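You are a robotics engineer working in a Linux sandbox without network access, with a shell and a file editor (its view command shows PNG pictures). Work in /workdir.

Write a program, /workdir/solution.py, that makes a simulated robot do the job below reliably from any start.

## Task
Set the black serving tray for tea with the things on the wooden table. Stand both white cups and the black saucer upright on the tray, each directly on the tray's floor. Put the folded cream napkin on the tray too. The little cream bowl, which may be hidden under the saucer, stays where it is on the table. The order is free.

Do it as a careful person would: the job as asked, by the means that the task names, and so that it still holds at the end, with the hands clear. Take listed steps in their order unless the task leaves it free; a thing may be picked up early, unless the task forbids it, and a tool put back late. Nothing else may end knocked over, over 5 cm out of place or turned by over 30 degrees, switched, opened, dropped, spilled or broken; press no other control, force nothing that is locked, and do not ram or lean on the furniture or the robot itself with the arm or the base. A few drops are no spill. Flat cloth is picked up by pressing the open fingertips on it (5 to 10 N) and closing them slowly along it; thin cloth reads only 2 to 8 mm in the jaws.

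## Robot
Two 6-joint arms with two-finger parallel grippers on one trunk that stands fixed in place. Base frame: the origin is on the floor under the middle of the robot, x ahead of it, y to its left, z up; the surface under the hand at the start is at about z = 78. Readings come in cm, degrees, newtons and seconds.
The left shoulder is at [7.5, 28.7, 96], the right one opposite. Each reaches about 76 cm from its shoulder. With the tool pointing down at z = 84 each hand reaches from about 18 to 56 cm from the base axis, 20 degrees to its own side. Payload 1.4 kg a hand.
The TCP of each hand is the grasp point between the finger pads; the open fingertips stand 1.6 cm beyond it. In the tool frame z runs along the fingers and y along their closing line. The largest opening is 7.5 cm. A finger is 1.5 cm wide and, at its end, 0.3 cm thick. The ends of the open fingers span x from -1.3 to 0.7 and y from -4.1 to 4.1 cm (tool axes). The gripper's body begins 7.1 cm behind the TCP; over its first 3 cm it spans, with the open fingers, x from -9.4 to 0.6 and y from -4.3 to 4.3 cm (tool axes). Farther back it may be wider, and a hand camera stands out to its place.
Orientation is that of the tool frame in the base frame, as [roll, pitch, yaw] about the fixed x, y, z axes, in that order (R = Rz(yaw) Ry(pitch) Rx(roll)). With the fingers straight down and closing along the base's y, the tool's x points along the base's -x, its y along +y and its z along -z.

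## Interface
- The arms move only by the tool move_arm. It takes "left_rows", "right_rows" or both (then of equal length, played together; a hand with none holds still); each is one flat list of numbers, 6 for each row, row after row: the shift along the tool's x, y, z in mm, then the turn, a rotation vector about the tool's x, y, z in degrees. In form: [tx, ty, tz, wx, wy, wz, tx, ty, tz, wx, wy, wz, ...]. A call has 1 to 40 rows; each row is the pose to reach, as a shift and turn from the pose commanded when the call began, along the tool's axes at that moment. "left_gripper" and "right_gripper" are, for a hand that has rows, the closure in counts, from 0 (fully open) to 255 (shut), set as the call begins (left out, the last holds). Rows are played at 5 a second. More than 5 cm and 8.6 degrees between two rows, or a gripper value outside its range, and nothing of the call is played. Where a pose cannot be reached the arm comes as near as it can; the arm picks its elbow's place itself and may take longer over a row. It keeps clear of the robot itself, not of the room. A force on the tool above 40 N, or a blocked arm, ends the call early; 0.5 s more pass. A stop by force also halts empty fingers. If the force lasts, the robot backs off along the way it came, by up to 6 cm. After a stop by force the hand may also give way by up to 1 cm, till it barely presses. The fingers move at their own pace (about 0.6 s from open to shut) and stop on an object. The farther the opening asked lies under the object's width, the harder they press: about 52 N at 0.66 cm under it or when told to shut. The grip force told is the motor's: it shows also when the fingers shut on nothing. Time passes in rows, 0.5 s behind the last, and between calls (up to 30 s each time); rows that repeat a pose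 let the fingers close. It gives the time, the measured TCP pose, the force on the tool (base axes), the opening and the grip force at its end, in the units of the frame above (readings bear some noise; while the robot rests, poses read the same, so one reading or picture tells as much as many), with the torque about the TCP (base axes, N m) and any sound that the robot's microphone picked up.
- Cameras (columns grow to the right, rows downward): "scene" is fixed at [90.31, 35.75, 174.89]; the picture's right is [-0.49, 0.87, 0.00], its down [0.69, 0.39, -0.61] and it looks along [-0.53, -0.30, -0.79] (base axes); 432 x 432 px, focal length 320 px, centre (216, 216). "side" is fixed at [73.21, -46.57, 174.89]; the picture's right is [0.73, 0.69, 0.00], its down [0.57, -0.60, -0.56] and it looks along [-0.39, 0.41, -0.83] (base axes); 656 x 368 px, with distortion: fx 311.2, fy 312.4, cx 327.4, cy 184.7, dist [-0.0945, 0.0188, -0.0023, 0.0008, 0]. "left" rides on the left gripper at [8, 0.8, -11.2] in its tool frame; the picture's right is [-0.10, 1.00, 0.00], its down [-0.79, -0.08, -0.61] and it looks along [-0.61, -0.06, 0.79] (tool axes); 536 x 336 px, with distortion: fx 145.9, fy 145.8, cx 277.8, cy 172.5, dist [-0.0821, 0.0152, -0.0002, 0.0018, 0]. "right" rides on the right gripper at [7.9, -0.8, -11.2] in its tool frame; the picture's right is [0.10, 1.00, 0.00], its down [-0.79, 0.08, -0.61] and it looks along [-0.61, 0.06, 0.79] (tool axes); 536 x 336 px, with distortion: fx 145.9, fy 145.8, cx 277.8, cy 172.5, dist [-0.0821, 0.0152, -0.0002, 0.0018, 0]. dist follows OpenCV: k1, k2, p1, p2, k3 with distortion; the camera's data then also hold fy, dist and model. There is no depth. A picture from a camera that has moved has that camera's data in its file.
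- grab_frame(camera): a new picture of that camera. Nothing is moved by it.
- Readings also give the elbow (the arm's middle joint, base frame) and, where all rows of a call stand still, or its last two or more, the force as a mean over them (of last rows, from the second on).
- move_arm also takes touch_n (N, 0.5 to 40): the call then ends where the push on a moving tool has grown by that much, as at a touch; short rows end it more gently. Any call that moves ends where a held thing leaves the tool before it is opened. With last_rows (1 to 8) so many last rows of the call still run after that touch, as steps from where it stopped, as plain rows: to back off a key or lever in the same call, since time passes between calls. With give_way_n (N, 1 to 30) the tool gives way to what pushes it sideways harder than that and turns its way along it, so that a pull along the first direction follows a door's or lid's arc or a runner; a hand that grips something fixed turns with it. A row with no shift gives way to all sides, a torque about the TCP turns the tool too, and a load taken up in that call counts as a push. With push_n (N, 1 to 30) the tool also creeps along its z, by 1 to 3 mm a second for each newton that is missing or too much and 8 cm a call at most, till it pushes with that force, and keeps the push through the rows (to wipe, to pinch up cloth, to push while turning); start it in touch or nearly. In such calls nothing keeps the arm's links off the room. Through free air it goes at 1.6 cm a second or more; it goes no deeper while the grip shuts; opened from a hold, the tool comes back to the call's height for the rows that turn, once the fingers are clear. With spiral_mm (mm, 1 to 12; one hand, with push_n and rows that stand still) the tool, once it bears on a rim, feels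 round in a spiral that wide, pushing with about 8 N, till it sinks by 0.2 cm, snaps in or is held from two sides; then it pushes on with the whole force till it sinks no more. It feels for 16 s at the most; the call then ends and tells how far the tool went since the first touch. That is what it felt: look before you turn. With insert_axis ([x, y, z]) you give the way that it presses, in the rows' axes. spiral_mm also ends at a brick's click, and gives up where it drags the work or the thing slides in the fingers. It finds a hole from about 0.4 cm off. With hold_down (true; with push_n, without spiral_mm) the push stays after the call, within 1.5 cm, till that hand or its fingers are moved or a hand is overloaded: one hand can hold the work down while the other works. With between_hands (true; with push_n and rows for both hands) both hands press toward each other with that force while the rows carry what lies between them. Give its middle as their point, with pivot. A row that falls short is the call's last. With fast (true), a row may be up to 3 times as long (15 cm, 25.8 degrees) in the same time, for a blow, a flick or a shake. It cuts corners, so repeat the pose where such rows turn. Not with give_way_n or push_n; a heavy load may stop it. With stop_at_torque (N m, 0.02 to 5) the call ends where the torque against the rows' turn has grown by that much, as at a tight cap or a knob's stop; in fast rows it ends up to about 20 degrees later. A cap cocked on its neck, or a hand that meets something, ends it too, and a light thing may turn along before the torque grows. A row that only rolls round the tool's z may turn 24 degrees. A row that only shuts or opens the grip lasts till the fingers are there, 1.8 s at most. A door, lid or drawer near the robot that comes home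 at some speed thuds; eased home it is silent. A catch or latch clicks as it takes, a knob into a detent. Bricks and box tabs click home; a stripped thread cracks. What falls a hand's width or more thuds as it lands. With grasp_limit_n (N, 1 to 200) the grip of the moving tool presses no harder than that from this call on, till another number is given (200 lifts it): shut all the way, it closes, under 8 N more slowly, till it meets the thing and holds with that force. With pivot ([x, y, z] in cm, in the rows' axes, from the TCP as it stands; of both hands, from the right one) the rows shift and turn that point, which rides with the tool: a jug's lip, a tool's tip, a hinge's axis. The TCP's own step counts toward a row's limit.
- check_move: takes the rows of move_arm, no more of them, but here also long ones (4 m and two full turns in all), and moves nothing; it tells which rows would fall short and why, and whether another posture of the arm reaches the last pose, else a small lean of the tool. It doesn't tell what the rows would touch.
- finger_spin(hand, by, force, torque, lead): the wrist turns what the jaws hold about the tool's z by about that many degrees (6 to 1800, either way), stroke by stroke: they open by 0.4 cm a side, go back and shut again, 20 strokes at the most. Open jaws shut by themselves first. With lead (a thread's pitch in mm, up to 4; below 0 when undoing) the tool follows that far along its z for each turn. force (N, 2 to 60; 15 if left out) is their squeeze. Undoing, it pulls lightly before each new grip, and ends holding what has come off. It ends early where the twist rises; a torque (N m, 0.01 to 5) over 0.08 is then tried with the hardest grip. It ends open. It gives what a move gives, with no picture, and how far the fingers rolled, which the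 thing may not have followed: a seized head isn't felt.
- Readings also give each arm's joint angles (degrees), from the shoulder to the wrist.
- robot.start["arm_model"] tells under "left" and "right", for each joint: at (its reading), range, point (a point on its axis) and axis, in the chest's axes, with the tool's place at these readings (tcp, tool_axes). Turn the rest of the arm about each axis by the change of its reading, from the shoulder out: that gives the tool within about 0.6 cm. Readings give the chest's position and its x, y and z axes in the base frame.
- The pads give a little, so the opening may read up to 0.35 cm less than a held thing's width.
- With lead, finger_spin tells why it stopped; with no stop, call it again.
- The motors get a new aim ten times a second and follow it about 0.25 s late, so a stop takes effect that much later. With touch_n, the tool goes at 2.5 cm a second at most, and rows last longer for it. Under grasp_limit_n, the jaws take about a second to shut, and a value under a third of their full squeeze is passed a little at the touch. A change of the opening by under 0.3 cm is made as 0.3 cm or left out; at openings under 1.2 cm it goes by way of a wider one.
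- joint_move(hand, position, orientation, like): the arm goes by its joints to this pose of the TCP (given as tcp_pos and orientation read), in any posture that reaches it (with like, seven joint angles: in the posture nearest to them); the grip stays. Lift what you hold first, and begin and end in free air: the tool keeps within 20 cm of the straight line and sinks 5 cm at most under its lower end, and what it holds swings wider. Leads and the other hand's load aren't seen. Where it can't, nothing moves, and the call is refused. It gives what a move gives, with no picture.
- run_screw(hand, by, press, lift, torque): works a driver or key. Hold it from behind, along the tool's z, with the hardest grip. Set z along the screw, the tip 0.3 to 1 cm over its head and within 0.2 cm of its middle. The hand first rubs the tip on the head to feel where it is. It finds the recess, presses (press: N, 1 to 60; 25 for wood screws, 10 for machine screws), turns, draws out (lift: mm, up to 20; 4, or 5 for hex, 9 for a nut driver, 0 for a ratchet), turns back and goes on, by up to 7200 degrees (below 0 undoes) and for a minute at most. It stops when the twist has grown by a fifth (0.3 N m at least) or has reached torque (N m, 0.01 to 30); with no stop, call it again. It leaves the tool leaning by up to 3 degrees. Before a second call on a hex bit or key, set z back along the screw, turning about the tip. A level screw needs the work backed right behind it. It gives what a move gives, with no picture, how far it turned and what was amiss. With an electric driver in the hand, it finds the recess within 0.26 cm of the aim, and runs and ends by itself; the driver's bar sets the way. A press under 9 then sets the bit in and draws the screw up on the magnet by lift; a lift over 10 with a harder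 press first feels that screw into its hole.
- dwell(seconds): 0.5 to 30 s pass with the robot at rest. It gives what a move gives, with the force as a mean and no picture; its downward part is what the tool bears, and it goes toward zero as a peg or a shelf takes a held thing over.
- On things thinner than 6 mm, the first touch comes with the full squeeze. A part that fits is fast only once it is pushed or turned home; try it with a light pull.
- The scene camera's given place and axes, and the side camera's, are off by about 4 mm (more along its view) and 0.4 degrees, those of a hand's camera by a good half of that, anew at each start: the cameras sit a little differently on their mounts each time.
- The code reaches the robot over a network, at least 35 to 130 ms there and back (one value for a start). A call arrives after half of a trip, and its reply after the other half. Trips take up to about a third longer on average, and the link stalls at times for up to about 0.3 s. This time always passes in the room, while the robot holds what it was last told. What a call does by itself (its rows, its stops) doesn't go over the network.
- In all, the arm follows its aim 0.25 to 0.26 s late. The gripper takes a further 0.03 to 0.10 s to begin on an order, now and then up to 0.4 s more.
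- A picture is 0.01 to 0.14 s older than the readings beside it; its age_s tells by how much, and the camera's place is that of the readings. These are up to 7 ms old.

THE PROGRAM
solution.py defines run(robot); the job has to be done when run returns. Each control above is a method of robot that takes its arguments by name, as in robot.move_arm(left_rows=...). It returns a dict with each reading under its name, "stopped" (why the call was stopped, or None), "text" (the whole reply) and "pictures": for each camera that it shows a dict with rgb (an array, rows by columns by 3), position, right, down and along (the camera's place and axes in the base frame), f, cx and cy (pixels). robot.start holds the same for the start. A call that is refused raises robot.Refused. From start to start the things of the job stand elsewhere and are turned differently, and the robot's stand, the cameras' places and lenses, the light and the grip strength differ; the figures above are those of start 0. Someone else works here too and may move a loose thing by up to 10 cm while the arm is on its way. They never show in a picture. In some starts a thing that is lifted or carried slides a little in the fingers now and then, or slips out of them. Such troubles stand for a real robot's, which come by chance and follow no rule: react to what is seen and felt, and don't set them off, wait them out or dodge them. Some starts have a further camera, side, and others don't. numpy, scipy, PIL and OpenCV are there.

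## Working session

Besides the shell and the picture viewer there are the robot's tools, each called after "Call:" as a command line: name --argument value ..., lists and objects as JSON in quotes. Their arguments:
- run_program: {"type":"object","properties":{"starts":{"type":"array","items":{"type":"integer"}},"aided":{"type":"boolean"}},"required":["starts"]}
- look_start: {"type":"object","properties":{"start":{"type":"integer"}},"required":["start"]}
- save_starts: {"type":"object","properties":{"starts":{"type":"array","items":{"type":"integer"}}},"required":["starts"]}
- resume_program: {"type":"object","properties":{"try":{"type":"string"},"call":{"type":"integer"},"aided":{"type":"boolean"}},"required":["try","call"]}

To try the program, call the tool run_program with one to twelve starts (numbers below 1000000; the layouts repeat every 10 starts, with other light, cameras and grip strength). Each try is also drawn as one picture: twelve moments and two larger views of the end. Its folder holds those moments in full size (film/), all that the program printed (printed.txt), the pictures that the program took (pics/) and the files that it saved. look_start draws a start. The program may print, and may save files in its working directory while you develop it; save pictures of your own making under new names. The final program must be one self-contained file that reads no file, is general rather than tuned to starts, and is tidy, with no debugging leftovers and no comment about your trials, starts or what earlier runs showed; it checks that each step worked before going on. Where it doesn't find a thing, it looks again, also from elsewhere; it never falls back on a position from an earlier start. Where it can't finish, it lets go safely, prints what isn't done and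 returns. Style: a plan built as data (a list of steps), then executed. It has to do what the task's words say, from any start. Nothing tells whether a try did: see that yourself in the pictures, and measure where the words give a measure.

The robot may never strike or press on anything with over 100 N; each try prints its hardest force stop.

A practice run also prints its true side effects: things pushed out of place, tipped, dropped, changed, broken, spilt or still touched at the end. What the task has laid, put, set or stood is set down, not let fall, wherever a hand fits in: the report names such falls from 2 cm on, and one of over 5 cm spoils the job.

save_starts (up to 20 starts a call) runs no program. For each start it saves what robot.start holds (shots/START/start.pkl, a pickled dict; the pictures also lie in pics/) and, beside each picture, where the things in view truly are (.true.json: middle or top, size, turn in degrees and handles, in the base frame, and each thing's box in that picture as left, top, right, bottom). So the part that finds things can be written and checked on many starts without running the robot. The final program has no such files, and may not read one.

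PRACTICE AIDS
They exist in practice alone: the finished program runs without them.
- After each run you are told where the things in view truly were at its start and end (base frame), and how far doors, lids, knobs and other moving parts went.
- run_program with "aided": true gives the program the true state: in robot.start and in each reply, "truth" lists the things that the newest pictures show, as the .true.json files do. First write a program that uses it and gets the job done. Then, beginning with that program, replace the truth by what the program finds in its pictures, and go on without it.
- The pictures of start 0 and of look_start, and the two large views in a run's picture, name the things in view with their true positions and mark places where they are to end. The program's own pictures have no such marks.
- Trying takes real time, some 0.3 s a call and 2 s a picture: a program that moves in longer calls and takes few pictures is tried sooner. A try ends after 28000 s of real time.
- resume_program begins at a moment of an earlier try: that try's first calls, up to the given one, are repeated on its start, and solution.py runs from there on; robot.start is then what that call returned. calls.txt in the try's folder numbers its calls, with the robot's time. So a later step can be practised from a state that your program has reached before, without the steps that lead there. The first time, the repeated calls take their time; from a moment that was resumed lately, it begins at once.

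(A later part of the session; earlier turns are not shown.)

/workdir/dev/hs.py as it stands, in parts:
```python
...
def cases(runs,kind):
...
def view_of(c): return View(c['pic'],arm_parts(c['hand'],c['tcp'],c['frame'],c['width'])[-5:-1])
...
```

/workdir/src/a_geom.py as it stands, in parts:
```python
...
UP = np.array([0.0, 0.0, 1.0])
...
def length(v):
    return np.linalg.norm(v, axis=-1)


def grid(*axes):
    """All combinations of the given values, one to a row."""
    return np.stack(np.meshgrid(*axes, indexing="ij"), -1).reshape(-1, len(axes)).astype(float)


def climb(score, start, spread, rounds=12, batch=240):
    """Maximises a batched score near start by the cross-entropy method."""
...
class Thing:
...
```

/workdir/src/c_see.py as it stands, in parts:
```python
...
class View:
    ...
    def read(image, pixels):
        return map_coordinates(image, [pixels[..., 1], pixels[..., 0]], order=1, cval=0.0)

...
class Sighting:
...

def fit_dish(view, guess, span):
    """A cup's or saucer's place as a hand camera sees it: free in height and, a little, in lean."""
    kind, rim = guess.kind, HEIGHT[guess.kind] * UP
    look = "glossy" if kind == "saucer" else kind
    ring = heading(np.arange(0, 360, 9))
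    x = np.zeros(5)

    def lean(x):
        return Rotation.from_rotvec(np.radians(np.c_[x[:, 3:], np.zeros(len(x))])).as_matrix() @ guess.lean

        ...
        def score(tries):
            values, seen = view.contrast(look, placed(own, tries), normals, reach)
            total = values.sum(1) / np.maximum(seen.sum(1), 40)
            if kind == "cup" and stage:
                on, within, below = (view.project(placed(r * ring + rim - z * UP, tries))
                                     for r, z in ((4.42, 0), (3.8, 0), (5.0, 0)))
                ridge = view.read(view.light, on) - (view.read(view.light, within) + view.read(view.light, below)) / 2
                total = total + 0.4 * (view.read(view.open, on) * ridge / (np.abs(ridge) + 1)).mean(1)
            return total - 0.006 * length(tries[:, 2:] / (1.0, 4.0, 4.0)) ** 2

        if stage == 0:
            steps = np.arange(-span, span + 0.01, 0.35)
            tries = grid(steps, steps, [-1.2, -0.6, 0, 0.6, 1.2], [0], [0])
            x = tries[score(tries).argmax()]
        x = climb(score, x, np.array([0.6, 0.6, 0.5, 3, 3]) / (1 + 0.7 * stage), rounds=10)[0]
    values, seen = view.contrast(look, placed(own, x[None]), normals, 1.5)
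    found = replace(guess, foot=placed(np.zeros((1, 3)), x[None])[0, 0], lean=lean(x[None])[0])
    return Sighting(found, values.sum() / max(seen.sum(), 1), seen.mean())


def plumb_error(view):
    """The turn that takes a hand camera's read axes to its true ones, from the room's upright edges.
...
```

```bash
cd /workdir; cat src/f_job.py src/z_debug.py; cat dev/mk.sh dev/ld.py dev/hs.py
```

```text
# ---------------------------------------------------------------- the job

GRIP_FORCE = {"cup": 35, "saucer": 40}
WALL = {"cup": (0.3, 1.3), "saucer": (0.15, 1.2)}            # openings that tell of a held dish
LEAST_QUALITY = {"cup": 0.45, "saucer": 0.58}
LOOKOUTS = [("right", -12), ("right", 25), ("left", -25), ("left", 5)]


class Job:
    def __init__(self, robot):
        self.robot = robot
        self.arms = {hand: Arm(robot, hand) for hand in HANDS}
        self.cameras = [name for name in ("scene", "side") if name in robot.start["pictures"]]
        self.scene = Scene()

    # ---- looking

    def fixed_views(self, held=()):
        in_the_way = [part for arm in self.arms.values() for part in arm.parts()] + list(held)
        return [View(self.robot.grab_frame(camera=name)["pictures"][name], in_the_way) for name in self.cameras]

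    def survey(self):
        """Reads the scene with the arms out of the way; looks from the hands too if something is missing."""
        for arm in self.arms.values():
            arm.park()
        scene = read_scene(self.fixed_views(), self.scene)
        if scene.missing():
            views = []
            for hand, azimuth in LOOKOUTS:
                arm = self.arms[hand]
                arm.travel(YAW_AXIS[hand] + 36 * heading(azimuth) + 12 * UP, tool_frame(azimuth, 32))
                views.append(arm.look_level(trust=0.1)[0])
                arm.park()
            scene = read_scene(self.fixed_views() + views, self.scene)
        self.scene = scene

    @staticmethod
    def find_again(arm, dish, span):
        found = fit_dish(arm.look(), dish, span)
        if found.quality < LEAST_QUALITY[dish.kind] or found.seen < 0.35:
            raise Trouble(f"the {dish.kind} is not where it was")
        return found.thing

    def check_napkin(self, arm):
        """Looks from the hand whether the napkin still lies there; returns the hand's error in lean."""
        napkin = self.scene.napkin
        view, error = arm.look_level()
        found = fit_outline(view, napkin)
        if found.quality < 0.4 or length(found.thing.foot - napkin.foot) > 3.0:
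            again = best_of([sight(self.fixed_views(), napkin)], 0.5)
            if again is None or length(again.thing.foot - napkin.foot) > 1.5:
                raise Trouble("the napkin is not where it was")
        return error

    def follow_tray(self, held):
        """Looks whether the tray has been moved, and moves what is on it along in the scene."""
        scene, views = self.scene, self.fixed_views([held])
        guesses = [scene.tray] + candidates(views, "tray", TABLE_Z, 1)
        found = best_of([sight(views, guess) for guess in guesses], 0.42)
        if found is None:
            return False
        tray = replace(found.thing, yaw=scene.tray.yaw + wrap(found.thing.yaw - scene.tray.yaw, 180))
        if length(tray.foot - scene.tray.foot) < 1.8 and abs(tray.yaw - scene.tray.yaw) < 5:
            return False
        for thing in self.on_tray():
            thing.foot = tray.to_base(scene.tray.to_own(thing.foot))
            thing.yaw += tray.yaw - scene.tray.yaw
        scene.tray = tray
        return True

    # ---- what is done

    def on_tray(self):
        scene = self.scene
        return [t for t in (scene.saucer, scene.napkin, *scene.cups) if t and scene.depth_on_tray(t.foot) > 0]

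    def stands_well(self, thing):
        """Whether a thing is on the tray's floor, clear of its walls and of the other things."""
        scene = self.scene
        if thing is None or scene.depth_on_tray(thing.foot) <= 0:
            return False
        others = [t for t in self.on_tray() if t is not thing and thing.kind == "cup"]
        spots = [spot_of(scene, t) for t in others + [thing]]
        return gaps(spots, len(others)).min() > -0.9

    def saucer_done(self):
        return self.stands_well(self.scene.saucer)

    def napkin_done(self):
        return self.stands_well(self.scene.napkin)

    def cups_done(self, count):
        return sum(self.stands_well(cup) for cup in self.scene.cups) >= count

    def layout(self, thing):
        """The place for a thing, and the places left for those that come after it."""
        scene = self.scene
        things = [t for t in (scene.saucer, scene.napkin, *scene.cups) if t and t is not thing]
        staying = [t for t in things if self.stands_well(t)]
        places, _ = arrange(scene, staying, [thing] + [t for t in things if not self.stands_well(t)])
        return places[0], places[1:]

    # ---- cups and saucer

    def set_saucer(self):
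        if self.scene.saucer is None:
            raise NoWay("the saucer is not to be seen")
        self.set_dish([self.scene.saucer])

    def set_cup(self):
        waiting = [cup for cup in self.scene.cups if not self.stands_well(cup)]
        self.set_dish(sorted(waiting, key=lambda cup: self.scene.depth_on_tray(cup.foot) < 0))

    def set_dish(self, dishes):
        """Brings the first of these dishes that can be brought."""
        obstacle = NoWay("a cup is not to be seen")
        for dish in dishes:
            place, to_come = self.layout(dish)
            try:
                plan = plan_transfer(self.scene, dish, place.foot, to_come, picks(self.scene, dish))
            except NoWay as trouble:
                obstacle = trouble
                continue
            arm = self.arms[plan.hand]
            grasp = self.pick_dish(arm, dish, plan.grasp, plan.pick_head)
            return self.bring_dish(arm, dish, replace(plan, grasp=grasp), place.foot)
        raise obstacle

    def pick_dish(self, arm, dish, grasp, head):
        """Takes a dish where the hand's own camera sees it; returns the grasp as it came out."""
        opening = pick_opening(dish)
        tcp, frame = grasp.pose(dish.foot, head, dish.lean)
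        arm.travel(overhead(arm.hand, tcp + grasp.way_out(head), frame, tcp[2] + 8), frame, opening)
        found = self.find_again(arm, dish, 3.5)
        for _ in range(4):
            before, frame = grasp.pose(found.foot, head, found.lean)
            arm.move(before + grasp.way_out(head, found.lean), frame)
            found = self.find_again(arm, replace(found, lean=dish.lean), 1.4)
            tcp, frame = grasp.pose(found.foot, head, found.lean)
            if length(tcp - before) < 0.9:
                break
        else:
            raise Trouble(f"the {dish.kind} does not keep still")
        if length((found.foot - dish.foot)[:2]) > 3:
            raise Trouble(f"the {dish.kind} has been moved")
        tcp = 0.6 * tcp + 0.4 * before
        if dish.kind == "cup":       # the two cups differ in size, which one camera takes for height
            tcp[2] -= (found.foot[2] - dish.foot[2]) / 2
        tcp[2] += 0.4 * lies_low(dish)
        arm.move(tcp, frame, step=0.8, within=0.6)
        arm.grip(0, rows=8, force=GRIP_FORCE[dish.kind])
        try:
            self.check_hold(arm, dish.kind)
        except Trouble:
            arm.grip(opening, rows=6)
            arm.move(arm.tcp + grasp.way_out(head, found.lean), step=0.7)
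            raise
        dish.foot = np.r_[found.foot[:2], dish.foot[2]]
        spin = turn("z", head)
        offset = np.r_[grasp.offset[:2], arm.tcp[2] - dish.foot[2]]
        return replace(grasp, frame=spin.T @ frame, offset=offset)

    def bring_dish(self, arm, dish, plan, foot):
        grasp, origin = plan.grasp, dish.foot
        tcp, frame = grasp.pose(origin, plan.pick_head)
        load = SHAPES[dish.kind] + origin
        if dish.kind == "cup":
            load = np.r_[load, dish.to_base(HANDLE - 0.5 * UP)]
        load, tcp = (load - tcp) @ frame, arm.tcp
        for _ in range(3):
            goal = grasp.pose(foot, plan.place_head)
            path = carry_path(arm.hand, (tcp, frame), goal, load, self.scene.solids(dish))
            arm.move(*path[0], step=0.8, within=0.6)
            self.check_hold(arm, dish.kind)
            arm.follow(path[1:] + path[-1:])
            self.check_hold(arm, dish.kind)
            tcp, frame = path[-1]
            if foot is origin or not self.follow_tray(arm.tcp + load @ arm.frame.T):
                break
            try:
                place, to_come = self.layout(dish)
                held = [(arm.hand, grasp, np.where(HEADS == plan.pick_head, 0, NO_WAY))]
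                foot, plan = place.foot, plan_transfer(self.scene, dish, place.foot, to_come, held)
            except NoWay:
                foot, plan = origin, replace(plan, place_head=plan.pick_head)
        self.release_dish(arm, grasp, foot, plan.place_head)

    @staticmethod
    def check_hold(arm, kind):
        least, most = WALL[kind]
        if not least < arm.reading("width") < most:
            raise Trouble(f"the {kind} is not in the fingers")

    @staticmethod
    def release_dish(arm, grasp, foot, head):
        tcp, frame = grasp.pose(foot, head)
        arm.move(tcp + 2.0 * UP, frame, step=0.8, within=0.45)
        arm.touch_down()
        arm.grip(RELEASE_OPENING[grasp.kind], rows=6)
        arm.move(arm.tcp + grasp.way_out(head), frame, step=0.7)

    # ---- the napkin

    def slide_napkin(self, shift):
        hand, tip, frame = plan_slide(self.scene, self.scene.napkin, shift)
        arm = self.arms[hand]
        tcp = tip - frame @ FINGERTIPS
        arm.travel(overhead(hand, tcp, frame, tcp[2] + 8), frame, opening=0)
        self.check_napkin(arm)
        arm.move(tcp + 1.5 * UP, frame, step=1.0)
        arm.touch_down()
        arm.move(arm.tcp + shift, step=0.5)
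        arm.move(overhead(hand, arm.tcp, frame, arm.tcp[2] + 4), frame, step=0.7)

    def set_napkin(self):
        scene, napkin = self.scene, self.scene.napkin
        if napkin is None:
            raise NoWay("the napkin is not to be seen")
        if scene.depth_on_tray(napkin.foot) > 0:
            self.slide_napkin(self.layout(napkin)[0].foot - napkin.foot)
            return
        arm = self.arms[napkin_hand(scene)]
        shift = plan_drag(scene, arm.hand)
        if shift.any():
            self.slide_napkin(shift)
            return
        place = self.layout(napkin)[0]
        self.pinch_napkin(arm)
        self.lay_napkin(arm, place)

    def pinch_napkin(self, arm):
        _, tips, frames = pinch_merit(self.scene, arm.hand, self.scene.napkin, np.zeros((1, 3)))
        wanted = frame = frames[0]
        tcp = pinching(tips[0], wanted)
        arm.travel(overhead(arm.hand, tcp, frame, tcp[2] + 8), frame, opening=7.5)
        errors = [self.check_napkin(arm)]
        for height in (2.5, 0):
            known = [error for error in errors if error is not None]
            frame = known[-1].T @ wanted if known else wanted
            arm.move(tcp + height * UP, frame, step=0.8)
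            if height:
                errors.append(arm.look_level()[1])
        arm.press_until(7.0, tries=7)
        for opening in (6.0, 4.5, 3.0, 1.5):
            arm.grip(opening, rows=2)
        arm.grip(0, rows=6)
        arm.press(-6)
        if arm.reading("width") < 0.15:
            raise Trouble("the fingers caught no cloth")
        tail = heading(np.degrees(np.arctan2(wanted[1, 1], wanted[0, 1])))
        arm.move(overhead(arm.hand, tcp + 3 * tail, wanted, tcp[2] + 7, 12), wanted, step=0.7)
        arm.move(overhead(arm.hand, tcp + 8 * tail, wanted, TABLE_Z + NAPKIN_HANG + 4.5, 12), wanted, step=1.0)
        if arm.reading("width") < 0.1:
            raise Trouble("the napkin slipped out")

    def lay_napkin(self, arm, place):
        for _ in range(3):
            way = heading(place.yaw)
            wanted = tool_frame(place.yaw + 90, lay_merit(self.scene, arm.hand, place.foot[None], place.yaw)[1][0])
            tcp = pinching(place.foot + (NAPKIN[0] - PINCH_FROM_END - 1.0) * way, wanted)
            arm.swing(overhead(arm.hand, tcp - 14.5 * way, wanted, TABLE_Z + NAPKIN_HANG + 4.5, 0), wanted)
            if not self.follow_tray(arm.tcp + lathe([(6, 0), (6, -NAPKIN_HANG)], 8)):
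                break
            place = self.layout(self.scene.napkin)[0]
        error = arm.look_level()[1]
        frame = wanted if error is None else error.T @ wanted
        poses, last = [], (arm.tcp, arm.frame)
        for back, height in ((14, 14), (9, 8.5), (4, 4), (0, 1.4), (0, 0.5)):
            poses += steps_between(last, (tcp - back * way + height * UP, frame), 0.9)
            last = poses[-1]
        arm.follow(poses + [last] * 2)
        arm.press_until(3.0, tries=3)
        for opening in (2.0, 4.0, 6.0, 7.5):
            arm.grip(opening, rows=3)
        arm.press(-4)
        arm.move(overhead(arm.hand, arm.tcp, frame, arm.tcp[2] + 5), frame, step=0.7)

    def let_go(self):
        """Sets down whatever a hand still holds, and opens it."""
        for arm in self.arms.values():
            if arm.reading("finger_force") > 3:
                if arm.reading("width") > 0.1:
                    arm.touch_down(rows=30)
                arm.grip(2.4)


@dataclass
class Step:
    words: str
    act: object
    done: object
    tries: int


PLAN = [
    Step("stand the saucer on the tray", Job.set_saucer, Job.saucer_done, tries=5),
    Step("lay the napkin on the tray", Job.set_napkin, Job.napkin_done, tries=10),
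    Step("stand the first cup on the tray", Job.set_cup, lambda job: job.cups_done(1), tries=5),
    Step("stand the second cup on the tray", Job.set_cup, lambda job: job.cups_done(2), tries=5),
]


def run(robot):
    job = Job(robot)
    tries_left = {step.words: step.tries for step in PLAN}
    put_off = dict.fromkeys(tries_left, 0)
    undone = PLAN
    for _ in range(sum(tries_left.values()) + 1):
        step = None
        try:
            job.survey()
            undone = [step for step in PLAN if not (job.scene.tray and step.done(job))]
            step = min((s for s in undone if tries_left[s.words]), key=lambda s: put_off[s.words], default=None)
            if step is None:
                break
            tries_left[step.words] -= 1
            if job.scene.tray is None:
                raise NoWay("the tray is not to be seen")
            step.act(job)
        except (Trouble, robot.Refused) as trouble:
            print(f"Trying to {step.words if step else 'look at the table'}: {trouble}.")
            if isinstance(trouble, NoWay):
                put_off[step.words] += 1
            job.let_go()
    for step in undone:
        print(f"Not done: {step.words}.")
    if not undone:
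        print("The tray is set.")


# ======== development hooks
import pickle as _pk, inspect as _in, time as _tm
np.set_printoptions(precision=1, suppress=True, linewidth=170)
_LOG = []; _S = {'n': 0, 'truth': {}}
def _who():
    return '<'.join([f.function for f in _in.stack()[2:9] if f.function not in ('send', 'follow', '_run', 'run', 'w', '<listcomp>') and not f.function.startswith('_')][:2])
def _true(name):
    t = _S['truth'].get(name)
    if not t or 'centre' not in t: return None
    if name == 'napkin': return np.r_[np.mean(t['corners'], 0)[:2], t['top_z'], t['lies_open'] * 100]
    p = np.array(t['centre'], float)
    if 'cup' in name: p = p - 1.35 * heading(t['yaw'])
    if t['tilt'] == 0: p[2] = t['foot_top_z'][0]
    else: p[2] -= t['size'][2] / 2
    return np.r_[p, t['yaw'], t['tilt']]
class _Spy:
    def __init__(s, robot): s.r = robot; s.start = robot.start; s.Refused = robot.Refused; s.note(robot.start, True)
    def note(s, r, quiet=False):
        old = {n: _true(n) for n in ('saucer', 'large cup', 'small cup', 'napkin', 'serving tray', 'tasting bowl')}
        for t in r.get('truth') or []: _S['truth'][t['name']] = t
        out = ''
        for n in ('saucer', 'large cup', 'small cup', 'napkin', 'serving tray', 'tasting bowl'):
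            a, b = old.get(n), _true(n)
            if b is not None and a is not None and (np.abs(a - b)[:3].max() > 0.25 or abs(a[-1] - b[-1]) > 1.5): out += f' [{n} {b}]'
        return out
    def move_arm(s, **k):
        r = s.r.move_arm(**k); _S['n'] += 1; h = 'left' if 'left_rows' in k else 'right'
        extra = [l[:110] for l in r['text'].split('\n') if 'reach' in l or 'sound' in l or 'stop' in l]
        print(_S['n'], h[0], _who(), 't%.0f' % r['time'], np.array(r[h + '_tcp_pos']), 'el%.0f' % r[h + '_joint angles'][3], 'Fz', r[h + '_force'][2], 'w', r[h + '_width'], s.note(r), *extra)
        _LOG.append(('move', _S['n'], {k: v for k, v in r.items() if k != 'text'})); return r
    def grab_frame(s, **k):
        r = s.r.grab_frame(**k); _S['n'] += 1; o = s.note(r)
        if o: print(_S['n'], 'pic', o)
        _LOG.append(('pic', _S['n'], k['camera'], r['pictures'][k['camera']], dict(_S['truth']), _who())); return r
    def __getattr__(s, n): return getattr(s.r, n)
def _err(th):
    names = {'cup': ['large cup', 'small cup'], 'tray': ['serving tray'], 'bowl': ['tasting bowl']}.get(th.kind, [th.kind])
    ts = [t for t in map(_true, names) if t is not None]
    if not ts: return ''
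    t = min(ts, key=lambda t: length(t[:2] - th.foot[:2]))
    return 'e%s' % (th.foot - t[:3])[:2 if th.kind == 'napkin' else 3] + (' y%.0f' % wrap(th.yaw - t[3], 360 if th.kind == 'cup' else 180) if th.kind in ('cup', 'tray') else '')
def _wrap(name, after):
    f = globals()[name]
    def w(*a, **k):
        r = f(*a, **k); after(r, *a); return r
    globals()[name] = w
_wrap('read_scene', lambda r, *a: print(_S['n'], 'SCENE', *['%s%s %s' % (t.kind, t.foot, _err(t)) + (' h%s y%.0f' % (t.half, t.yaw) if t.kind == 'napkin' else '') for t in (r.tray, r.saucer, r.napkin, r.bowl, *r.cups) if t], sep=' | '))
def _fd(r, v, g, span):
    print('   ', _S['n'], 'DISH', r.thing.foot, _err(r.thing), Rotation.from_matrix(r.thing.lean).as_rotvec(degrees=True)[:2], 'q%.2f s%.2f' % (r.quality, r.seen)); _LOG.append(('dish', _S['n'], g.kind, g.foot.copy(), r.thing.foot.copy()))
_wrap('fit_dish', _fd)
_wrap('plumb_error', lambda r, *a: print('   ', _S['n'], 'PLUMB', None if r is None else Rotation.from_matrix(r).as_rotvec(degrees=True)[:2]))
_wrap('arrange', lambda r, *a: print('    ARRANGE', *['%s%s' % (t.kind, t.foot[:2]) + ('y%.0f' % t.yaw if t.kind == 'napkin' else '') for t in r[0]], 'gap %.1f' % r[1]))
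_wrap('plan_transfer', lambda r, *a: print('    TRANSFER', r.hand, 'tilt %.0f' % np.degrees(np.arccos(-r.grasp.frame[2, 2])), r.grasp.offset, r.pick_head, r.place_head))
_wrap('plan_drag', lambda r, *a: print('    DRAG', r))
_wrap('carry_path', lambda r, *a: print('    CARRY top %.1f' % (max(p[0][2] for p in r) - a[2][0][2])))
_rd = Job.release_dish
def _release(arm, grasp, foot, head):
    arm.look(); _LOG.append(('hover', _S['n'], grasp.kind, foot.copy(), head, grasp.offset.copy())); print('    PLACE', foot); _rd(arm, grasp, foot, head)
Job.release_dish = staticmethod(_release)
_run = run
def run(robot):
    try: _run(_Spy(robot))
    finally: _pk.dump(_LOG, open('log.pkl', 'wb'))
#!/bin/bash
# mk.sh [clean]
cd /workdir/src
if [ "$1" = clean ]; then cat [a-y]_*.py > ../solution.py; else cat [a-z]_*.py > ../solution.py; fi
python3 -c "import ast;ast.parse(open('/workdir/solution.py').read())"; python3 -m pyflakes ../solution.py 2>/dev/null; wc -l ../solution.py
import pickle, json, glob, sys, time
import numpy as np
np.set_printoptions(precision=2,suppress=True,linewidth=170)
for _f in sorted(glob.glob('/workdir/src/[a-y]_*.py')): exec(compile(open(_f).read(),_f,'exec'))
def load(s):
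    st=pickle.load(open(f'/workdir/shots/{s}/start.pkl','rb'))
    tr={t['name']:t for f in glob.glob(f'/workdir/shots/{s}/pics/*.true.json') for t in json.load(open(f))['things']}
    return st,tr
def pose_of(st,h): return np.array(st[h+'_tcp_pos']),Rotation.from_euler('xyz',st[h+'_orientation'],degrees=True).as_matrix()
def balls_of(st): return [c for h in('left','right') for c in arm_parts(h,*pose_of(st,h),st[h+'_width'])]
def true_things(tr):
    o={}
    o['tray']=Thing('tray',np.r_[tr['serving tray']['centre'][:2],78],tr['serving tray']['yaw'])
    o['saucer']=Thing('saucer',np.r_[tr['saucer']['centre'][:2],tr['saucer']['foot_top_z'][0]])
    if 'tasting bowl' in tr: o['bowl']=Thing('bowl',np.r_[tr['tasting bowl']['centre'][:2],78])
    for n in('large cup','small cup'):
        t=tr[n]; o[n]=Thing('cup',np.r_[t['centre'][:2],t['foot_top_z'][0]]-1.35*heading(t['yaw']),t['yaw'])
    c=np.array(tr['napkin']['corners'])[:,:2]; (x,y),(a,b),ang=cv2.minAreaRect(c.astype(np.float32))
    o['napkin']=Thing('napkin',np.r_[c.mean(0),78],(ang if a>b else ang+90))
    return o
exec(open('/workdir/dev/ld.py').read())
def true_of(truth,name):
    t=truth.get(name)
    if not t or 'centre' not in t: return None
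    p=np.array(t['centre'],float)
    if 'cup' in name: p=p-1.35*heading(t['yaw'])
    if t['tilt']==0: p[2]=t['foot_top_z'][0]
    else: p[2]-=t['size'][2]/2
    return p,t['yaw'],t['tilt']
def cases(runs,kind):
    out=[]
    for r in runs:
        L=pickle.load(open(f'{r}/log.pkl','rb')); pic=None; mv={}
        for e in L:
            if e[0]=='move': mv=e[2]
            if e[0]=='pic': pic=e
            if e[0]=='dish' and e[2]==kind:
                h=pic[2]
                tcp,fr=pose_of(mv,h)
                names=['saucer'] if kind=='saucer' else ['large cup','small cup']
                ts=[t for t in (true_of(pic[4],n) for n in names) if t]
                t=min(ts,key=lambda t:length(t[0]-e[3]))
                out.append(dict(run=r.split('/')[-1],n=e[1],pic=pic[3],hand=h,tcp=tcp,frame=fr,width=mv[h+'_width'],guess=e[3],found=e[4],true=t[0],yaw=t[1],tilt=t[2],truth=pic[4]))
    return out
def view_of(c): return View(c['pic'],arm_parts(c['hand'],c['tcp'],c['frame'],c['width'])[-5:-1])
def draw(v,things,scale=2,gamma=0.6,text=''):
    im=(255*(v.rgb/255.)**gamma).astype(np.uint8)
    im=cv2.resize(im,None,fx=scale,fy=scale,interpolation=cv2.INTER_CUBIC)
    for cloud,col in things:
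        p=(v.project(v.silhouette(cloud,60)[0])+.5)*scale-.5
        for q in p: cv2.circle(im,(int(round(q[0])),int(round(q[1]))),1,col,-1)
    cv2.putText(im,text,(5,20),0,.6,(255,255,0),2)
    return im
def save(ims,n,f):
    while len(ims)%n: ims.append(ims[0]*0)
    cv2.imwrite(f,np.vstack([np.hstack(ims[i:i+n]) for i in range(0,len(ims),n)])[...,::-1])
```

```bash
cd /workdir; ls runs | tail -30; cat dev/t5.py; echo ------; cat dev/t7.py; echo -----; cat dev/t11.py; echo ----; cat dev/t12.py; echo ----; cat dev/t13.py; echo ---; cat dev/pr.sh
```

```text
002_start0
003_start0
004_start0
005_start0
006_start0
007_start0
008_start0
009_start0
010_start0
011_start0
012_start0
013_start0
014_start0
015_start2
016_start2
017_start0
017_start1
017_start3
017_start4
017_start5
018_start0
018_start14
018_start5
018_start6
018_start7
018_start8
018_start9
exec(open('/workdir/dev/hs.py').read())
cs=cases(sorted(glob.glob('/workdir/runs/01[67]_*')),'saucer')
pick=[('017_start0',7),('017_start1',6),('017_start1',8),('017_start3',8),('017_start4',7),('017_start4',9),('017_start5',7),('017_start5',9),('016_start2',8),('017_start5',13)]
ims=[]
for c in cs:
    if c['tilt']: continue
    v=view_of(c); t=time.time()
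    f=fit_dish(v,Thing('saucer',c['true']+(0.5,-0.5,0)),3.5); th=f.thing
    hd=c['frame'][:,2]*(1,1,0); hd/=length(hd); off=-6.8*hd+1.75*UP
    pe=plumb_error(v)
    print(c['run'],c['n'],'z%.0f'%c['tcp'][2],'err',th.foot-c['true'],'grasp err',th.foot+th.lean@off-c['true']-off,'lean',Rotation.from_matrix(th.lean).as_rotvec(degrees=True)[:2],'plumb',None if pe is None else -Rotation.from_matrix(pe).as_rotvec(degrees=True)[:2],'q%.2f'%f.quality,'%.1fs'%(time.time()-t))
    if (c['run'],c['n']) in pick:
        im=draw(v,[(SHAPES['saucer']@th.lean.T+th.foot,(255,0,0))],scale=4)
        m=(v.project(th.foot+2*UP)*4).astype(int)
        ims.append(im[m[1]-280:m[1]+240,m[0]-160:m[0]+160])
save(ims,5,'/workdir/pics/m1.png')
------
exec(open('/workdir/dev/hs.py').read())
cs=[c for c in cases(sorted(glob.glob('/workdir/runs/01[67]_*')),'saucer') if not c['tilt']]
src=open('/workdir/src/c_see.py').read()
for w in (0.3,0.6,1.0):
  for half in (2,1):
    exec(src.replace('-0.3 * red) / 2',f'-{w} * red) / {half}'))
    print('w',w,half)
    out=[];junk=[]
    for c in cs:
        v=view_of(c)
        f=fit_dish(v,Thing('saucer',c['true']+(0.5,-0.5,0)),3.5); th=f.thing
        hd=c['frame'][:,2]*(1,1,0); hd/=length(hd); off=-6.8*hd+1.75*UP
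        e=th.foot+th.lean@off-c['true']-off
        pe=plumb_error(v)
        out.append(np.r_[e@hd,e@np.cross(UP,hd),e[2],Rotation.from_matrix(th.lean).as_rotvec(degrees=True)[:2]+Rotation.from_matrix(pe).as_rotvec(degrees=True)[:2],f.quality])
        if len(junk)<10: junk.append(fit_dish(v,Thing('saucer',c['true']+8*heading(len(junk)*100.)),3.5).quality)
    out=np.array(out); print(out[:,0]); print(' lean rms',np.sqrt((out[:,3:5]**2).mean(0)),'qmin',out[:,5].min(),'junk',np.array(junk))
-----
exec(open('/workdir/dev/hs.py').read())
def surveys(runs):
    for r in runs:
        L=pickle.load(open(f'{r}/log.pkl','rb')); cur=[]; mv=None
        for e in L+[('move',0,None)]:
            if e[0]=='pic' and e[2] in('scene','side') and 'survey' in e[5]: cur.append(e)
            elif e[0]=='move':
                if cur: yield r.split('/')[-1],cur,mv
                cur=[]; mv=e[2]
def feat(view,points,normals,mode):
    pix=view.project(points); tang=normals[:,::-1]*(1,-1)
    rd=view.read
    seen=np.minimum(rd(view.open,pix+2*normals),rd(view.open,pix-2*normals))>.99
    L=view.fine
    def bump(d):
        a,b,c=rd(L,pix-d),rd(L,pix),rd(L,pix+d)
        return np.hypot(a-c,a+c-2*b)
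    e=level_off(bump(1.2*normals))-level_off(bump(1.2*tang))
    ch=level_off(rd(view.blue,pix-2.5*normals)-rd(view.blue,pix+2.5*normals))
    return seen*(mode[0]*e+mode[1]*ch),seen
if __name__=='__main__':
  res={}
  for r,ps,mv in surveys(sorted(glob.glob('/workdir/runs/01[67]_*'))):
    tr=ps[-1][4]; t=true_of(tr,'serving tray'); s=true_of(tr,'saucer')
    if r[-1] in '05' and ps[0][1]>12 and ps[0][1]<100: continue
    tray=Thing('tray',t[0],t[1]); on=box_depth(tray.to_own(s[0]),TRAY_FLOOR)>0
    views=[View(p[3],balls_of(mv)) for p in ps]
    for v in views:
        soft=cv2.GaussianBlur(v.rgb.astype(np.float32),(0,0),0.5); v.fine=np.log(soft.mean(2)+10)/0.15
        soft=cv2.GaussianBlur(v.rgb.astype(np.float32),(0,0),1.0); v.blue=(soft[...,0]+2*soft[...,2]-3*soft[...,1])/(soft.sum(2)+20)/0.06
        for n in('large cup','small cup'): v.cover(SHAPES['cup']*1.1+true_of(tr,n)[0])
    feet=tray.to_base(grid(np.arange(-13,13,.4),np.arange(-9.6,9.7,.4),[.3]))
    line=f'{r} {ps[0][1]:3d} on={int(on)} '
    for mode in((1,0),(0,1),(.6,.4)):
        for use in([0],[0,1]):
            tot=w=0
            for v in [views[i] for i in use if i<len(views)]:
                off=fit_outline(v,tray).thing.foot-tray.foot
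                p,n=v.silhouette(SHAPES['saucer']+tray.foot,72)
                val,seen=feat(v,p-tray.foot+(feet+off)[:,None],n,mode); tot=tot+val.sum(1); w=w+seen.sum(1)
            sc=tot/np.maximum(w,50*len(use)); i=sc.argmax()
            line+=' | %.2f %4.1f'%(sc[i],length(feet[i]-s[0]) if on else -1)
    print(line)
----
exec(open('/workdir/dev/t11.py').read().split("def feat")[0])
for r,ps,mv in surveys(sorted(glob.glob('/workdir/runs/01[67]_*'))):
    tr=ps[-1][4]; s=true_of(tr,'saucer')
    if r[-1] in '05' and ps[0][1]>12 and ps[0][1]<100: continue
    line=f'{r} {ps[0][1]:3d}'
    for k in (1,2):
        views=[View(p[3],balls_of(mv)) for p in ps[:k]]
        sc=read_scene(views,Scene())
        line+=' | '+('none' if sc.saucer is None else str(sc.saucer.foot-s[0]))
    print(line)
----
exec(open('/workdir/dev/hs.py').read())
for s in range(20):
    st,tr=load(s); T=true_things(tr)
    line=f'{s} cams {[c for c in ("scene","side") if c in st["pictures"]]}'
    for names in (['scene'],['scene','side']):
        views=[View(st['pictures'][n],balls_of(st)) for n in names if n in st['pictures']]
        sc=read_scene(views,Scene())
        line+=f' | miss {sc.missing()} saucer {sc.saucer and sc.saucer.foot-T["saucer"].foot} bowl {sc.bowl and sc.bowl.foot-T["saucer"].foot}'
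    print(line)
exec(open('/workdir/dev/t11.py').read().split("def feat")[0])
r,ps,mv=next(surveys(['/workdir/runs/016_start2']))
v=View(ps[0][3],balls_of(mv)); sc=read_scene([v],Scene()); print(sc.bowl)
save([draw(v,[(SHAPES['bowl']+sc.bowl.foot,(255,0,0))],scale=2)],1,'/workdir/pics/m1.png')
---
#!/bin/bash
cd /workdir/runs; d=${1:-$(ls -d * | tail -1)}; tr -s ' ' < $d/printed.txt | sed 's/\[ /[/g' | cut -c1-${W:-220}
```

```bash
cd /workdir; cat > dev/t15.py <<'E'
exec(open('/workdir/dev/hs.py').read())
runs=sorted(glob.glob('/workdir/runs/01[678]_*'))
for c in cases(runs,'saucer'):
    v=view_of(c); 
    g=Thing('saucer',c['guess'].copy())
    first=c['tcp'][2]>88
    s=fit_dish(v,g,3.5 if first else 1.4)
    pe=plumb_error(v)
    print(c['run'],c['n'],'z%.1f'%c['tcp'][2],'cam',v.place-c['true'],'guess',c['guess']-c['true'],'err',s.thing.foot-c['true'],'lean',Rotation.from_matrix(s.thing.lean).as_rotvec(degrees=True)[:2],'pl',None if pe is None else Rotation.from_matrix(pe).as_rotvec(degrees=True)[:2],'q%.2f s%.2f'%(s.quality,s.seen), 'tilt',c['tilt'])
E
python3 dev/t15.py
```

```text
016_start2 6 z91.6 cam [-19.09   9.4   17.49] guess [0.05 0.39 0.  ] err [-0.01 -0.05 -0.5 ] lean [1.1  0.61] pl [-0.95 -0.55] q0.78 s0.93 tilt 0
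016_start2 8 z85.2 cam [-19.05   9.23  11.03] guess [-0.31  0.01 -0.29] err [ 0.47 -0.8  -0.81] lean [ 1.67 -0.27] pl [-1.1  -0.55] q0.68 s0.92 tilt 0
017_start0 7 z90.6 cam [-19.32   8.53  16.49] guess [-0.11 -0.64 -0.  ] err [-0.14 -0.84 -1.09] lean [-2.13  4.95] pl [ 1.75 -4.45] q0.76 s0.93 tilt 0
017_start0 13 z91.7 cam [-19.16   8.65  17.55] guess [-0.12 -0.67  0.  ] err [-0.26 -0.84 -1.  ] lean [-1.93  4.9 ] pl [ 1.75 -4.3 ] q0.76 s0.94 tilt 0
017_start0 19 z90.4 cam [-19.24   8.44  16.31] guess [-0.08 -0.66  0.  ] err [-0.2  -0.98 -1.01] lean [-1.73  5.04] pl [ 1.75 -4.45] q0.75 s0.92 tilt 0
017_start0 26 z90.7 cam [-19.26   8.57  16.63] guess [-0.14 -0.66  0.  ] err [-0.18 -1.05 -1.06] lean [-2.13  4.98] pl [ 1.75 -4.45] q0.76 s0.93 tilt 0
017_start0 33 z90.7 cam [-19.2    8.43  16.55] guess [-0.12 -0.66  0.  ] err [-0.17 -1.04 -1.05] lean [-1.99  4.99] pl [ 1.75 -4.6 ] q0.75 s0.93 tilt 0
017_start1 6 z91.7 cam [-18.79  -9.57  16.31] guess [0.83 0.44 0.  ] err [ 0.09 -0.27 -0.29] lean [-1.26 -0.98] pl [0.85 0.65] q0.72 s0.90 tilt 0
017_start1 8 z84.9 cam [-19.52  -9.74   9.32] guess [ 0.19 -0.04 -0.86] err [ 0.12 -0.36 -0.24] lean [-1.74 -1.26] pl [1.   0.05] q0.75 s0.89 tilt 0
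017_start3 6 z91.3 cam [-19.44   9.04  17.29] guess [-0.09  0.14  0.  ] err [0.35 0.14 0.2 ] lean [-0.61 -0.07] pl [0.1 0.8] q0.76 s0.92 tilt 0
017_start3 8 z85.4 cam [-18.63   9.39  11.14] guess [0.13 0.14 0.26] err [0.12 0.33 0.41] lean [-1.4   0.46] pl [-0.05  0.65] q0.69 s0.90 tilt 0
017_start3 15 z90.9 cam [-18.97   9.31  16.68] guess [-0.12  0.14  0.  ] err [ 0.25 -0.02  0.23] lean [-0.21 -0.03] pl [-0.05  0.5 ] q0.76 s0.93 tilt 0
017_start3 17 z85.5 cam [-18.93   8.86  11.3 ] guess [ 0.08 -0.05  0.33] err [-0.04  0.23  0.44] lean [-0.62  0.7 ] pl [0.1  0.65] q0.68 s0.89 tilt 0
017_start3 24 z90.8 cam [-19.18   9.32  16.6 ] guess [-0.11  0.14  0.  ] err [0.3  0.21 0.25] lean [-0.34 -0.02] pl [-0.05  0.65] q0.76 s0.93 tilt 0
017_start3 26 z85.5 cam [-18.92   9.6   11.3 ] guess [0.01 0.4  0.49] err [0.09 0.39 0.41] lean [-1.36  0.44] pl [-0.05  0.8 ] q0.70 s0.89 tilt 0
017_start4 7 z90.7 cam [-15.33  16.46  16.44] guess [0.1  0.53 0.  ] err [ 0.65 -1.04  1.09] lean [-2.64  3.01] pl [ 4.15 -3.85] q0.70 s0.88 tilt 0
017_start4 9 z85.4 cam [-12.52  13.77  11.26] guess [ 1.2  -2.05  0.48] err [ 0.89 -0.56  0.91] lean [-3.64  3.49] pl [ 3.85 -4.  ] q0.71 s0.90 tilt 0
017_start4 11 z85.1 cam [-11.43  12.92  10.81] guess [ 2.11 -3.14 -0.19] err [ 0.81 -0.64  0.83] lean [-3.96  3.88] pl [ 3.85 -3.85] q0.72 s0.86 tilt 0
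017_start5 7 z90.7 cam [-13.4   15.9   16.52] guess [ 0.27 -0.19  0.  ] err [-0.07 -0.3  -0.53] lean [-0.    2.46] pl [-0.35 -2.05] q0.75 s0.93 tilt 0
017_start5 9 z85.1 cam [-13.55  15.85  10.85] guess [ 0.09 -0.31 -0.48] err [ 0.29 -0.43 -0.68] lean [0.11 2.  ] pl [-0.2 -1.9] q0.73 s0.90 tilt 0
017_start5 11 z84.4 cam [-12.46  13.8   10.17] guess [ 1.14 -2.21 -1.49] err [ 0.32 -0.53 -0.61] lean [0.02 1.89] pl [-0.2 -1.6] q0.76 s0.90 tilt 0
017_start5 13 z84.2 cam [-11.76  12.42   9.97] guess [ 1.64 -3.67 -2.2 ] err [ 0.74 -1.63 -1.21] lean [-1.72  1.97] pl [-0.5 -1.9] q0.68 s0.82 tilt 0
017_start5 24 z90.7 cam [-19.49   6.97  18.31] guess [1.02 1.96 1.75] err [-1.35  3.28  0.36] lean [5.06 6.25] pl [-0.5 -1.9] q0.66 s0.90 tilt 18
017_start5 31 z87.6 cam [-21.71  -0.45  13.87] guess [ 0.18  0.55 -1.25] err [ 0.53  1.68 -0.75] lean [ 9.39 -3.8 ] pl [-1.55 -0.55] q0.60 s0.94 tilt 18
017_start5 52 z87.8 cam [-20.97  -4.7   14.03] guess [ 0.21  0.72 -1.25] err [ 1.45  0.46 -1.98] lean [ 1.99 -1.36] pl [-1.55 -1.45] q0.51 s0.92 tilt 18
017_start5 58 z91.6 cam [-19.32   7.33  19.28] guess [1.14 2.1  1.75] err [-1.46  3.24  0.56] lean [5.09 6.95] pl [-0.5  -1.75] q0.67 s0.90 tilt 18
018_start0 7 z90.8 cam [-19.25   8.52  16.63] guess [-0.11 -0.65  0.  ] err [-0.21 -0.76 -1.05] lean [-1.7   4.93] pl [ 1.75 -4.45] q0.75 s0.93 tilt 0
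018_start0 9 z84.7 cam [-17.85   8.89  11.29] guess [-0.21 -0.76 -1.05] err [ 0.28 -0.86 -0.95] lean [-3.19  5.43] pl [ 1.45 -4.6 ] q0.68 s0.90 tilt 0
018_start14 7 z90.7 cam [-15.74 -12.71  15.08] guess [1.27 1.11 0.  ] err [ 0.28  1.32 -0.44] lean [-0.51  4.86] pl [-0.35 -6.55] q0.72 s0.93 tilt 0
018_start14 9 z85.3 cam [-16.01 -11.98  10.64] guess [ 0.28  1.32 -0.44] err [ 1.04  1.83 -0.84] lean [0.29 4.2 ] pl [-0.65 -5.65] q0.75 s0.89 tilt 0
018_start14 11 z84.7 cam [-15.13 -12.01  10.09] guess [ 1.04  1.83 -0.84] err [ 0.99  1.64 -0.73] lean [0.   4.44] pl [-2.3  -0.85] q0.75 s0.89 tilt 0
018_start5 7 z90.8 cam [-13.37  15.9   16.6 ] guess [ 0.27 -0.19  0.  ] err [-0.08 -0.37 -0.5 ] lean [0.03 2.43] pl [-0.2  -1.75] q0.75 s0.93 tilt 0
018_start5 9 z85.0 cam [-13.29  15.78  11.13] guess [-0.08 -0.37 -0.5 ] err [ 0.17 -0.43 -0.48] lean [0.77 2.17] pl [-0.2  -2.05] q0.73 s0.90 tilt 0
018_start6 7 z90.7 cam [-21.28  -5.81  15.35] guess [ 0.01 -0.28  0.  ] err [0.17 0.45 0.05] lean [1.31 0.01] pl [-1.85  0.65] q0.66 s0.93 tilt 0
018_start6 9 z84.9 cam [-21.02  -5.41   9.45] guess [0.17 0.45 0.05] err [ 1.3   1.12 -0.3 ] lean [0.05 0.41] pl [-1.85  0.8 ] q0.70 s0.89 tilt 0
018_start6 11 z84.8 cam [-19.97  -4.4    9.54] guess [ 1.3   1.12 -0.3 ] err [ 0.37  0.36 -0.21] lean [ 1.34 -0.3 ] pl [-1.85  0.35] q0.72 s0.89 tilt 0
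018_start6 13 z84.9 cam [-20.6   -5.43   9.29] guess [ 0.37  0.36 -0.21] err [ 2.21  1.42 -0.91] lean [ 2.3  -2.39] pl [-1.7  0.5] q0.72 s0.90 tilt 0
018_start6 15 z83.8 cam [-19.22  -4.53   7.82] guess [ 2.21  1.42 -0.91] err [ 2.65  1.85 -1.02] lean [ 1.34 -2.68] pl [-1.55  0.05] q0.73 s0.89 tilt 0
018_start6 22 z90.7 cam [-21.2   -5.85  15.25] guess [ 0.04 -0.3   0.  ] err [ 0.68  0.91 -0.15] lean [ 0.89 -0.9 ] pl [-2.   0.5] q0.64 s0.93 tilt 0
018_start6 24 z84.8 cam [-20.52  -4.88   9.17] guess [ 0.68  0.91 -0.15] err [ 1.02  0.9  -0.28] lean [-0.47  0.66] pl [-1.85  0.5 ] q0.70 s0.89 tilt 0
018_start7 7 z90.6 cam [-20.27  -9.7   15.11] guess [-0.62  0.07  0.  ] err [-0.21  0.38 -0.97] lean [-3.76  1.93] pl [ 2.35 -2.35] q0.67 s0.92 tilt 0
018_start7 9 z85.3 cam [-19.38  -8.7   10.29] guess [-0.21  0.38 -0.97] err [ 0.48  0.55 -0.83] lean [-3.79 -1.42] pl [ 2.2 -1. ] q0.74 s0.90 tilt 0
018_start8 7 z90.6 cam [-19.08  -9.97  15.15] guess [ 0.52 -0.19  0.  ] err [ 0.43 -0.52  0.81] lean [-1.38 -4.64] pl [0.55 3.65] q0.72 s0.93 tilt 0
018_start8 9 z85.5 cam [-19.85 -10.01   9.02] guess [ 0.43 -0.52  0.81] err [-0.26 -0.59  1.07] lean [-0.37 -3.22] pl [0.25 4.7 ] q0.70 s0.90 tilt 0
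018_start9 6 z91.6 cam [-20.44   4.84  17.55] guess [ 0.03 -0.27  0.  ] err [ 0.29 -0.74 -1.32] lean [-0.36  0.99] pl [-0.65 -0.55] q0.64 s0.93 tilt 0
018_start9 8 z84.3 cam [-19.97   4.37  10.26] guess [ 0.29 -0.74 -1.32] err [ 1.49 -0.68 -1.67] lean [-1.78  2.72] pl [-0.8 -0.1] q0.58 s0.90 tilt 0
018_start9 10 z83.8 cam [-18.36   4.73  10.1 ] guess [ 1.49 -0.68 -1.67] err [ 1.42 -0.59 -1.71] lean [-2.    3.12] pl [-0.8 -0.7] q0.56 s0.92 tilt 0
018_start9 18 z90.7 cam [-20.51   4.7   16.57] guess [ 0.04 -0.28  0.  ] err [ 0.16 -0.61 -1.14] lean [0.53 1.09] pl [-0.8 -0.4] q0.62 s0.93 tilt 0
018_start9 20 z84.3 cam [-20.11   4.42  10.29] guess [ 0.16 -0.61 -1.14] err [ 1.57 -0.62 -1.66] lean [-1.66  2.33] pl [-0.8  -0.55] q0.58 s0.89 tilt 0
018_start9 26 z91.3 cam [-20.57   4.7   17.33] guess [ 0.05 -0.29  0.  ] err [ 0.25 -0.85 -1.32] lean [-0.35  0.85] pl [-0.8  -0.55] q0.63 s0.93 tilt 0
018_start9 28 z84.0 cam [-20.2    4.33  10.01] guess [ 0.25 -0.85 -1.32] err [ 1.4  -0.6  -1.64] lean [-1.81  3.2 ] pl [-0.65 -0.55] q0.60 s0.89 tilt 0
018_start9 30 z84.0 cam [-18.2    4.91  10.44] guess [ 1.4  -0.6  -1.64] err [ 1.47 -0.66 -1.74] lean [-2.42  3.18] pl [-0.65 -0.85] q0.55 s0.92 tilt 0
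018_start9 37 z91.5 cam [-20.65   4.75  17.45] guess [ 0.02 -0.28  0.  ] err [ 0.19 -0.71 -1.27] lean [-0.3  1.1] pl [-0.65 -0.4 ] q0.63 s0.94 tilt 0
018_start9 39 z84.2 cam [-20.1    4.18  10.33] guess [ 0.19 -0.71 -1.27] err [ 1.52 -0.71 -1.63] lean [-1.76  2.48] pl [-0.8 -0.7] q0.58 s0.90 tilt 0
018_start9 45 z91.4 cam [-20.59   4.68  17.4 ] guess [ 0.03 -0.26 -0.  ] err [ 0.24 -0.74 -1.27] lean [-0.17  0.87] pl [-0.8 -0.4] q0.63 s0.94 tilt 0
018_start9 47 z84.2 cam [-20.23   4.35  10.13] guess [ 0.24 -0.74 -1.27] err [ 1.48 -0.8  -1.75] lean [-1.79  2.79] pl [-0.65 -0.7 ] q0.59 s0.90 tilt 0
018_start9 49 z83.8 cam [-18.34   4.72  10.11] guess [ 1.48 -0.8  -1.75] err [ 1.49 -0.64 -1.7 ] lean [-1.97  3.06] pl [-0.65 -0.55] q0.57 s0.92 tilt 0
```

```bash
cd /workdir; python3 - <<'E'
s=open('src/c_see.py').read()
s=s.replace('''def fit_dish(view, guess, span):
    """A cup's or saucer's place as a hand camera sees it: free in height and, a little, in lean."""''','''def fit_dish(view, guess, span, freedom=1.0):
    """A cup's or saucer's place as a hand camera sees it; freedom is the play given to height and lean."""''')
s=s.replace("return total - 0.006 * length(tries[:, 2:] / (1.0, 4.0, 4.0)) ** 2","return total - 0.006 * length(tries[:, 2:] / (1.0, 4.0, 4.0) / freedom) ** 2")
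s=s.replace("tries = grid(steps, steps, [-1.2, -0.6, 0, 0.6, 1.2], [0], [0])","tries = grid(steps, steps, freedom * np.linspace(-1.2, 1.2, 5), [0], [0])")
s=s.replace("x = climb(score, x, np.array([0.6, 0.6, 0.5, 3, 3]) / (1 + 0.7 * stage), rounds=10)[0]","x = climb(score, x, np.r_[0.6, 0.6, freedom * np.array([0.5, 3, 3])] / (1 + 0.7 * stage), rounds=10)[0]")
open('src/c_see.py','w').write(s)
E
cat > dev/t15.py <<'E'
exec(open('/workdir/dev/hs.py').read())
runs=sorted(glob.glob('/workdir/runs/01[678]_*'))
hi=None
for c in cases(runs,'saucer'):
    if c['tilt']: continue
    v=view_of(c); 
    first=c['tcp'][2]>88
    if first:
        hi=fit_dish(v,Thing('saucer',c['guess'].copy()),3.5); continue
    hd=c['frame'][:,2]*(1,1,0); hd/=length(hd); off=-6.8*hd+1.75*UP
    line=f"{c['run']} {c['n']} q{hi.quality:.2f}"
    for fr in (1,0.3,0.15):
        s=fit_dish(v,hi.thing,1.4,fr)
        e=s.thing.foot+s.thing.lean@off-hi.thing.foot-hi.thing.lean@off
        line+=' | %s q%.2f'%(np.r_[e@hd,e@np.cross(UP,hd),e[2]],s.quality)
    print(line)
E
python3 dev/t15.py
```

```text
016_start2 8 q0.78 | [ 0.99 -0.23 -0.42] q0.68 | [ 0.84 -0.25 -0.3 ] q0.68 | [-0.07 -0.19  0.02] q0.65
017_start1 8 q0.72 | [-0.1   0.01  0.15] q0.76 | [-0.02 -0.07  0.06] q0.75 | [ 0.02 -0.07  0.03] q0.75
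017_start3 8 q0.76 | [-0.29 -0.01  0.17] q0.69 | [-0.24 -0.    0.15] q0.69 | [-0.17  0.09  0.11] q0.69
017_start3 17 q0.76 | [-0.28 -0.02  0.08] q0.68 | [-0.34 -0.02  0.2 ] q0.68 | [ 0.49  0.01 -0.15] q0.68
017_start3 26 q0.76 | [-0.28  0.    0.1 ] q0.70 | [-0.27  0.02  0.11] q0.69 | [-0.2   0.05  0.11] q0.69
017_start4 9 q0.70 | [-0.46  0.34 -0.26] q0.72 | [-0.47  0.39 -0.22] q0.71 | [-0.58  0.37 -0.13] q0.71
017_start4 11 q0.70 | [-0.36  0.3  -0.37] q0.71 | [-0.41  0.29 -0.33] q0.72 | [-0.62  0.29 -0.13] q0.70
017_start5 9 q0.75 | [ 0.26  0.29 -0.17] q0.73 | [ 0.16  0.27 -0.1 ] q0.73 | [ 0.11  0.25 -0.07] q0.73
017_start5 11 q0.75 | [ 0.32  0.28 -0.08] q0.76 | [ 0.31  0.28 -0.07] q0.76 | [ 0.28  0.27 -0.06] q0.76
017_start5 13 q0.75 | [ 0.31  0.33 -0.02] q0.76 | [ 0.27  0.32 -0.02] q0.76 | [ 0.27  0.32 -0.02] q0.76
018_start0 9 q0.75 | [ 0.35  0.36 -0.  ] q0.68 | [0.29 0.4  0.05] q0.68 | [0.3  0.44 0.05] q0.68
018_start14 9 q0.72 | [ 0.56 -0.41 -0.31] q0.74 | [ 0.31 -0.35 -0.12] q0.74 | [ 0.18 -0.35 -0.04] q0.74
018_start14 11 q0.72 | [ 0.49 -0.46 -0.28] q0.75 | [ 0.24 -0.39 -0.1 ] q0.76 | [ 0.19 -0.37 -0.07] q0.76
018_start5 9 q0.75 | [0.2  0.24 0.05] q0.73 | [ 0.3   0.2  -0.16] q0.75 | [ 0.19  0.19 -0.09] q0.74
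018_start6 9 q0.66 | [ 3.17 -0.29 -1.52] q0.74 | [ 0.76 -0.13 -0.2 ] q0.69 | [ 0.43 -0.32  0.02] q0.69
018_start6 11 q0.66 | [-0.03 -0.19 -0.26] q0.72 | [-0.07 -0.17 -0.24] q0.73 | [-0.17 -0.17 -0.17] q0.72
018_start6 13 q0.66 | [ 2.16 -0.39 -1.27] q0.72 | [ 0.41 -0.32 -0.11] q0.71 | [-0.09 -0.3  -0.06] q0.69
018_start6 15 q0.66 | [ 3.87 -0.22 -1.32] q0.72 | [ 0.42 -0.2  -0.14] q0.70 | [ 0.29 -0.31 -0.13] q0.69
018_start6 24 q0.64 | [-0.2  -0.19  0.32] q0.70 | [ 0.03 -0.28  0.07] q0.69 | [ 0.02 -0.13 -0.08] q0.68
018_start7 9 q0.67 | [ 0.4  -0.22 -0.04] q0.75 | [ 0.53 -0.11 -0.19] q0.73 | [ 0.3  -0.17  0.03] q0.72
018_start8 9 q0.72 | [-0.38  0.19  0.16] q0.70 | [-0.32  0.18  0.12] q0.70 | [-0.25  0.17  0.08] q0.70
018_start9 8 q0.64 | [ 0.93  0.83 -0.28] q0.58 | [ 0.81  0.81 -0.16] q0.57 | [ 0.64  0.94 -0.05] q0.56
018_start9 10 q0.64 | [-0.04 -0.03  0.13] q0.58 | [ 0.74  0.95 -0.19] q0.55 | [ 0.6   0.95 -0.08] q0.54
018_start9 20 q0.62 | [ 1.02  0.8  -0.47] q0.58 | [ 0.7   0.78 -0.2 ] q0.57 | [ 0.54  0.77 -0.08] q0.56
018_start9 28 q0.63 | [ 0.78  0.97 -0.19] q0.60 | [ 0.77  1.12 -0.17] q0.59 | [ 0.64  1.11 -0.07] q0.58
018_start9 30 q0.63 | [-0.18  0.03  0.3 ] q0.60 | [0.18 0.03 0.2 ] q0.59 | [0.3  0.04 0.08] q0.58
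018_start9 39 q0.63 | [ 0.95  0.84 -0.26] q0.58 | [ 0.82  0.91 -0.12] q0.57 | [ 0.76  0.91 -0.07] q0.57
018_start9 47 q0.63 | [ 1.06  0.78 -0.42] q0.59 | [ 0.6   0.77 -0.08] q0.58 | [ 0.59  0.77 -0.06] q0.57
018_start9 49 q0.63 | [-0.03 -0.04  0.19] q0.58 | [ 0.01 -0.01  0.12] q0.58 | [0.08 0.04 0.08] q0.56
```

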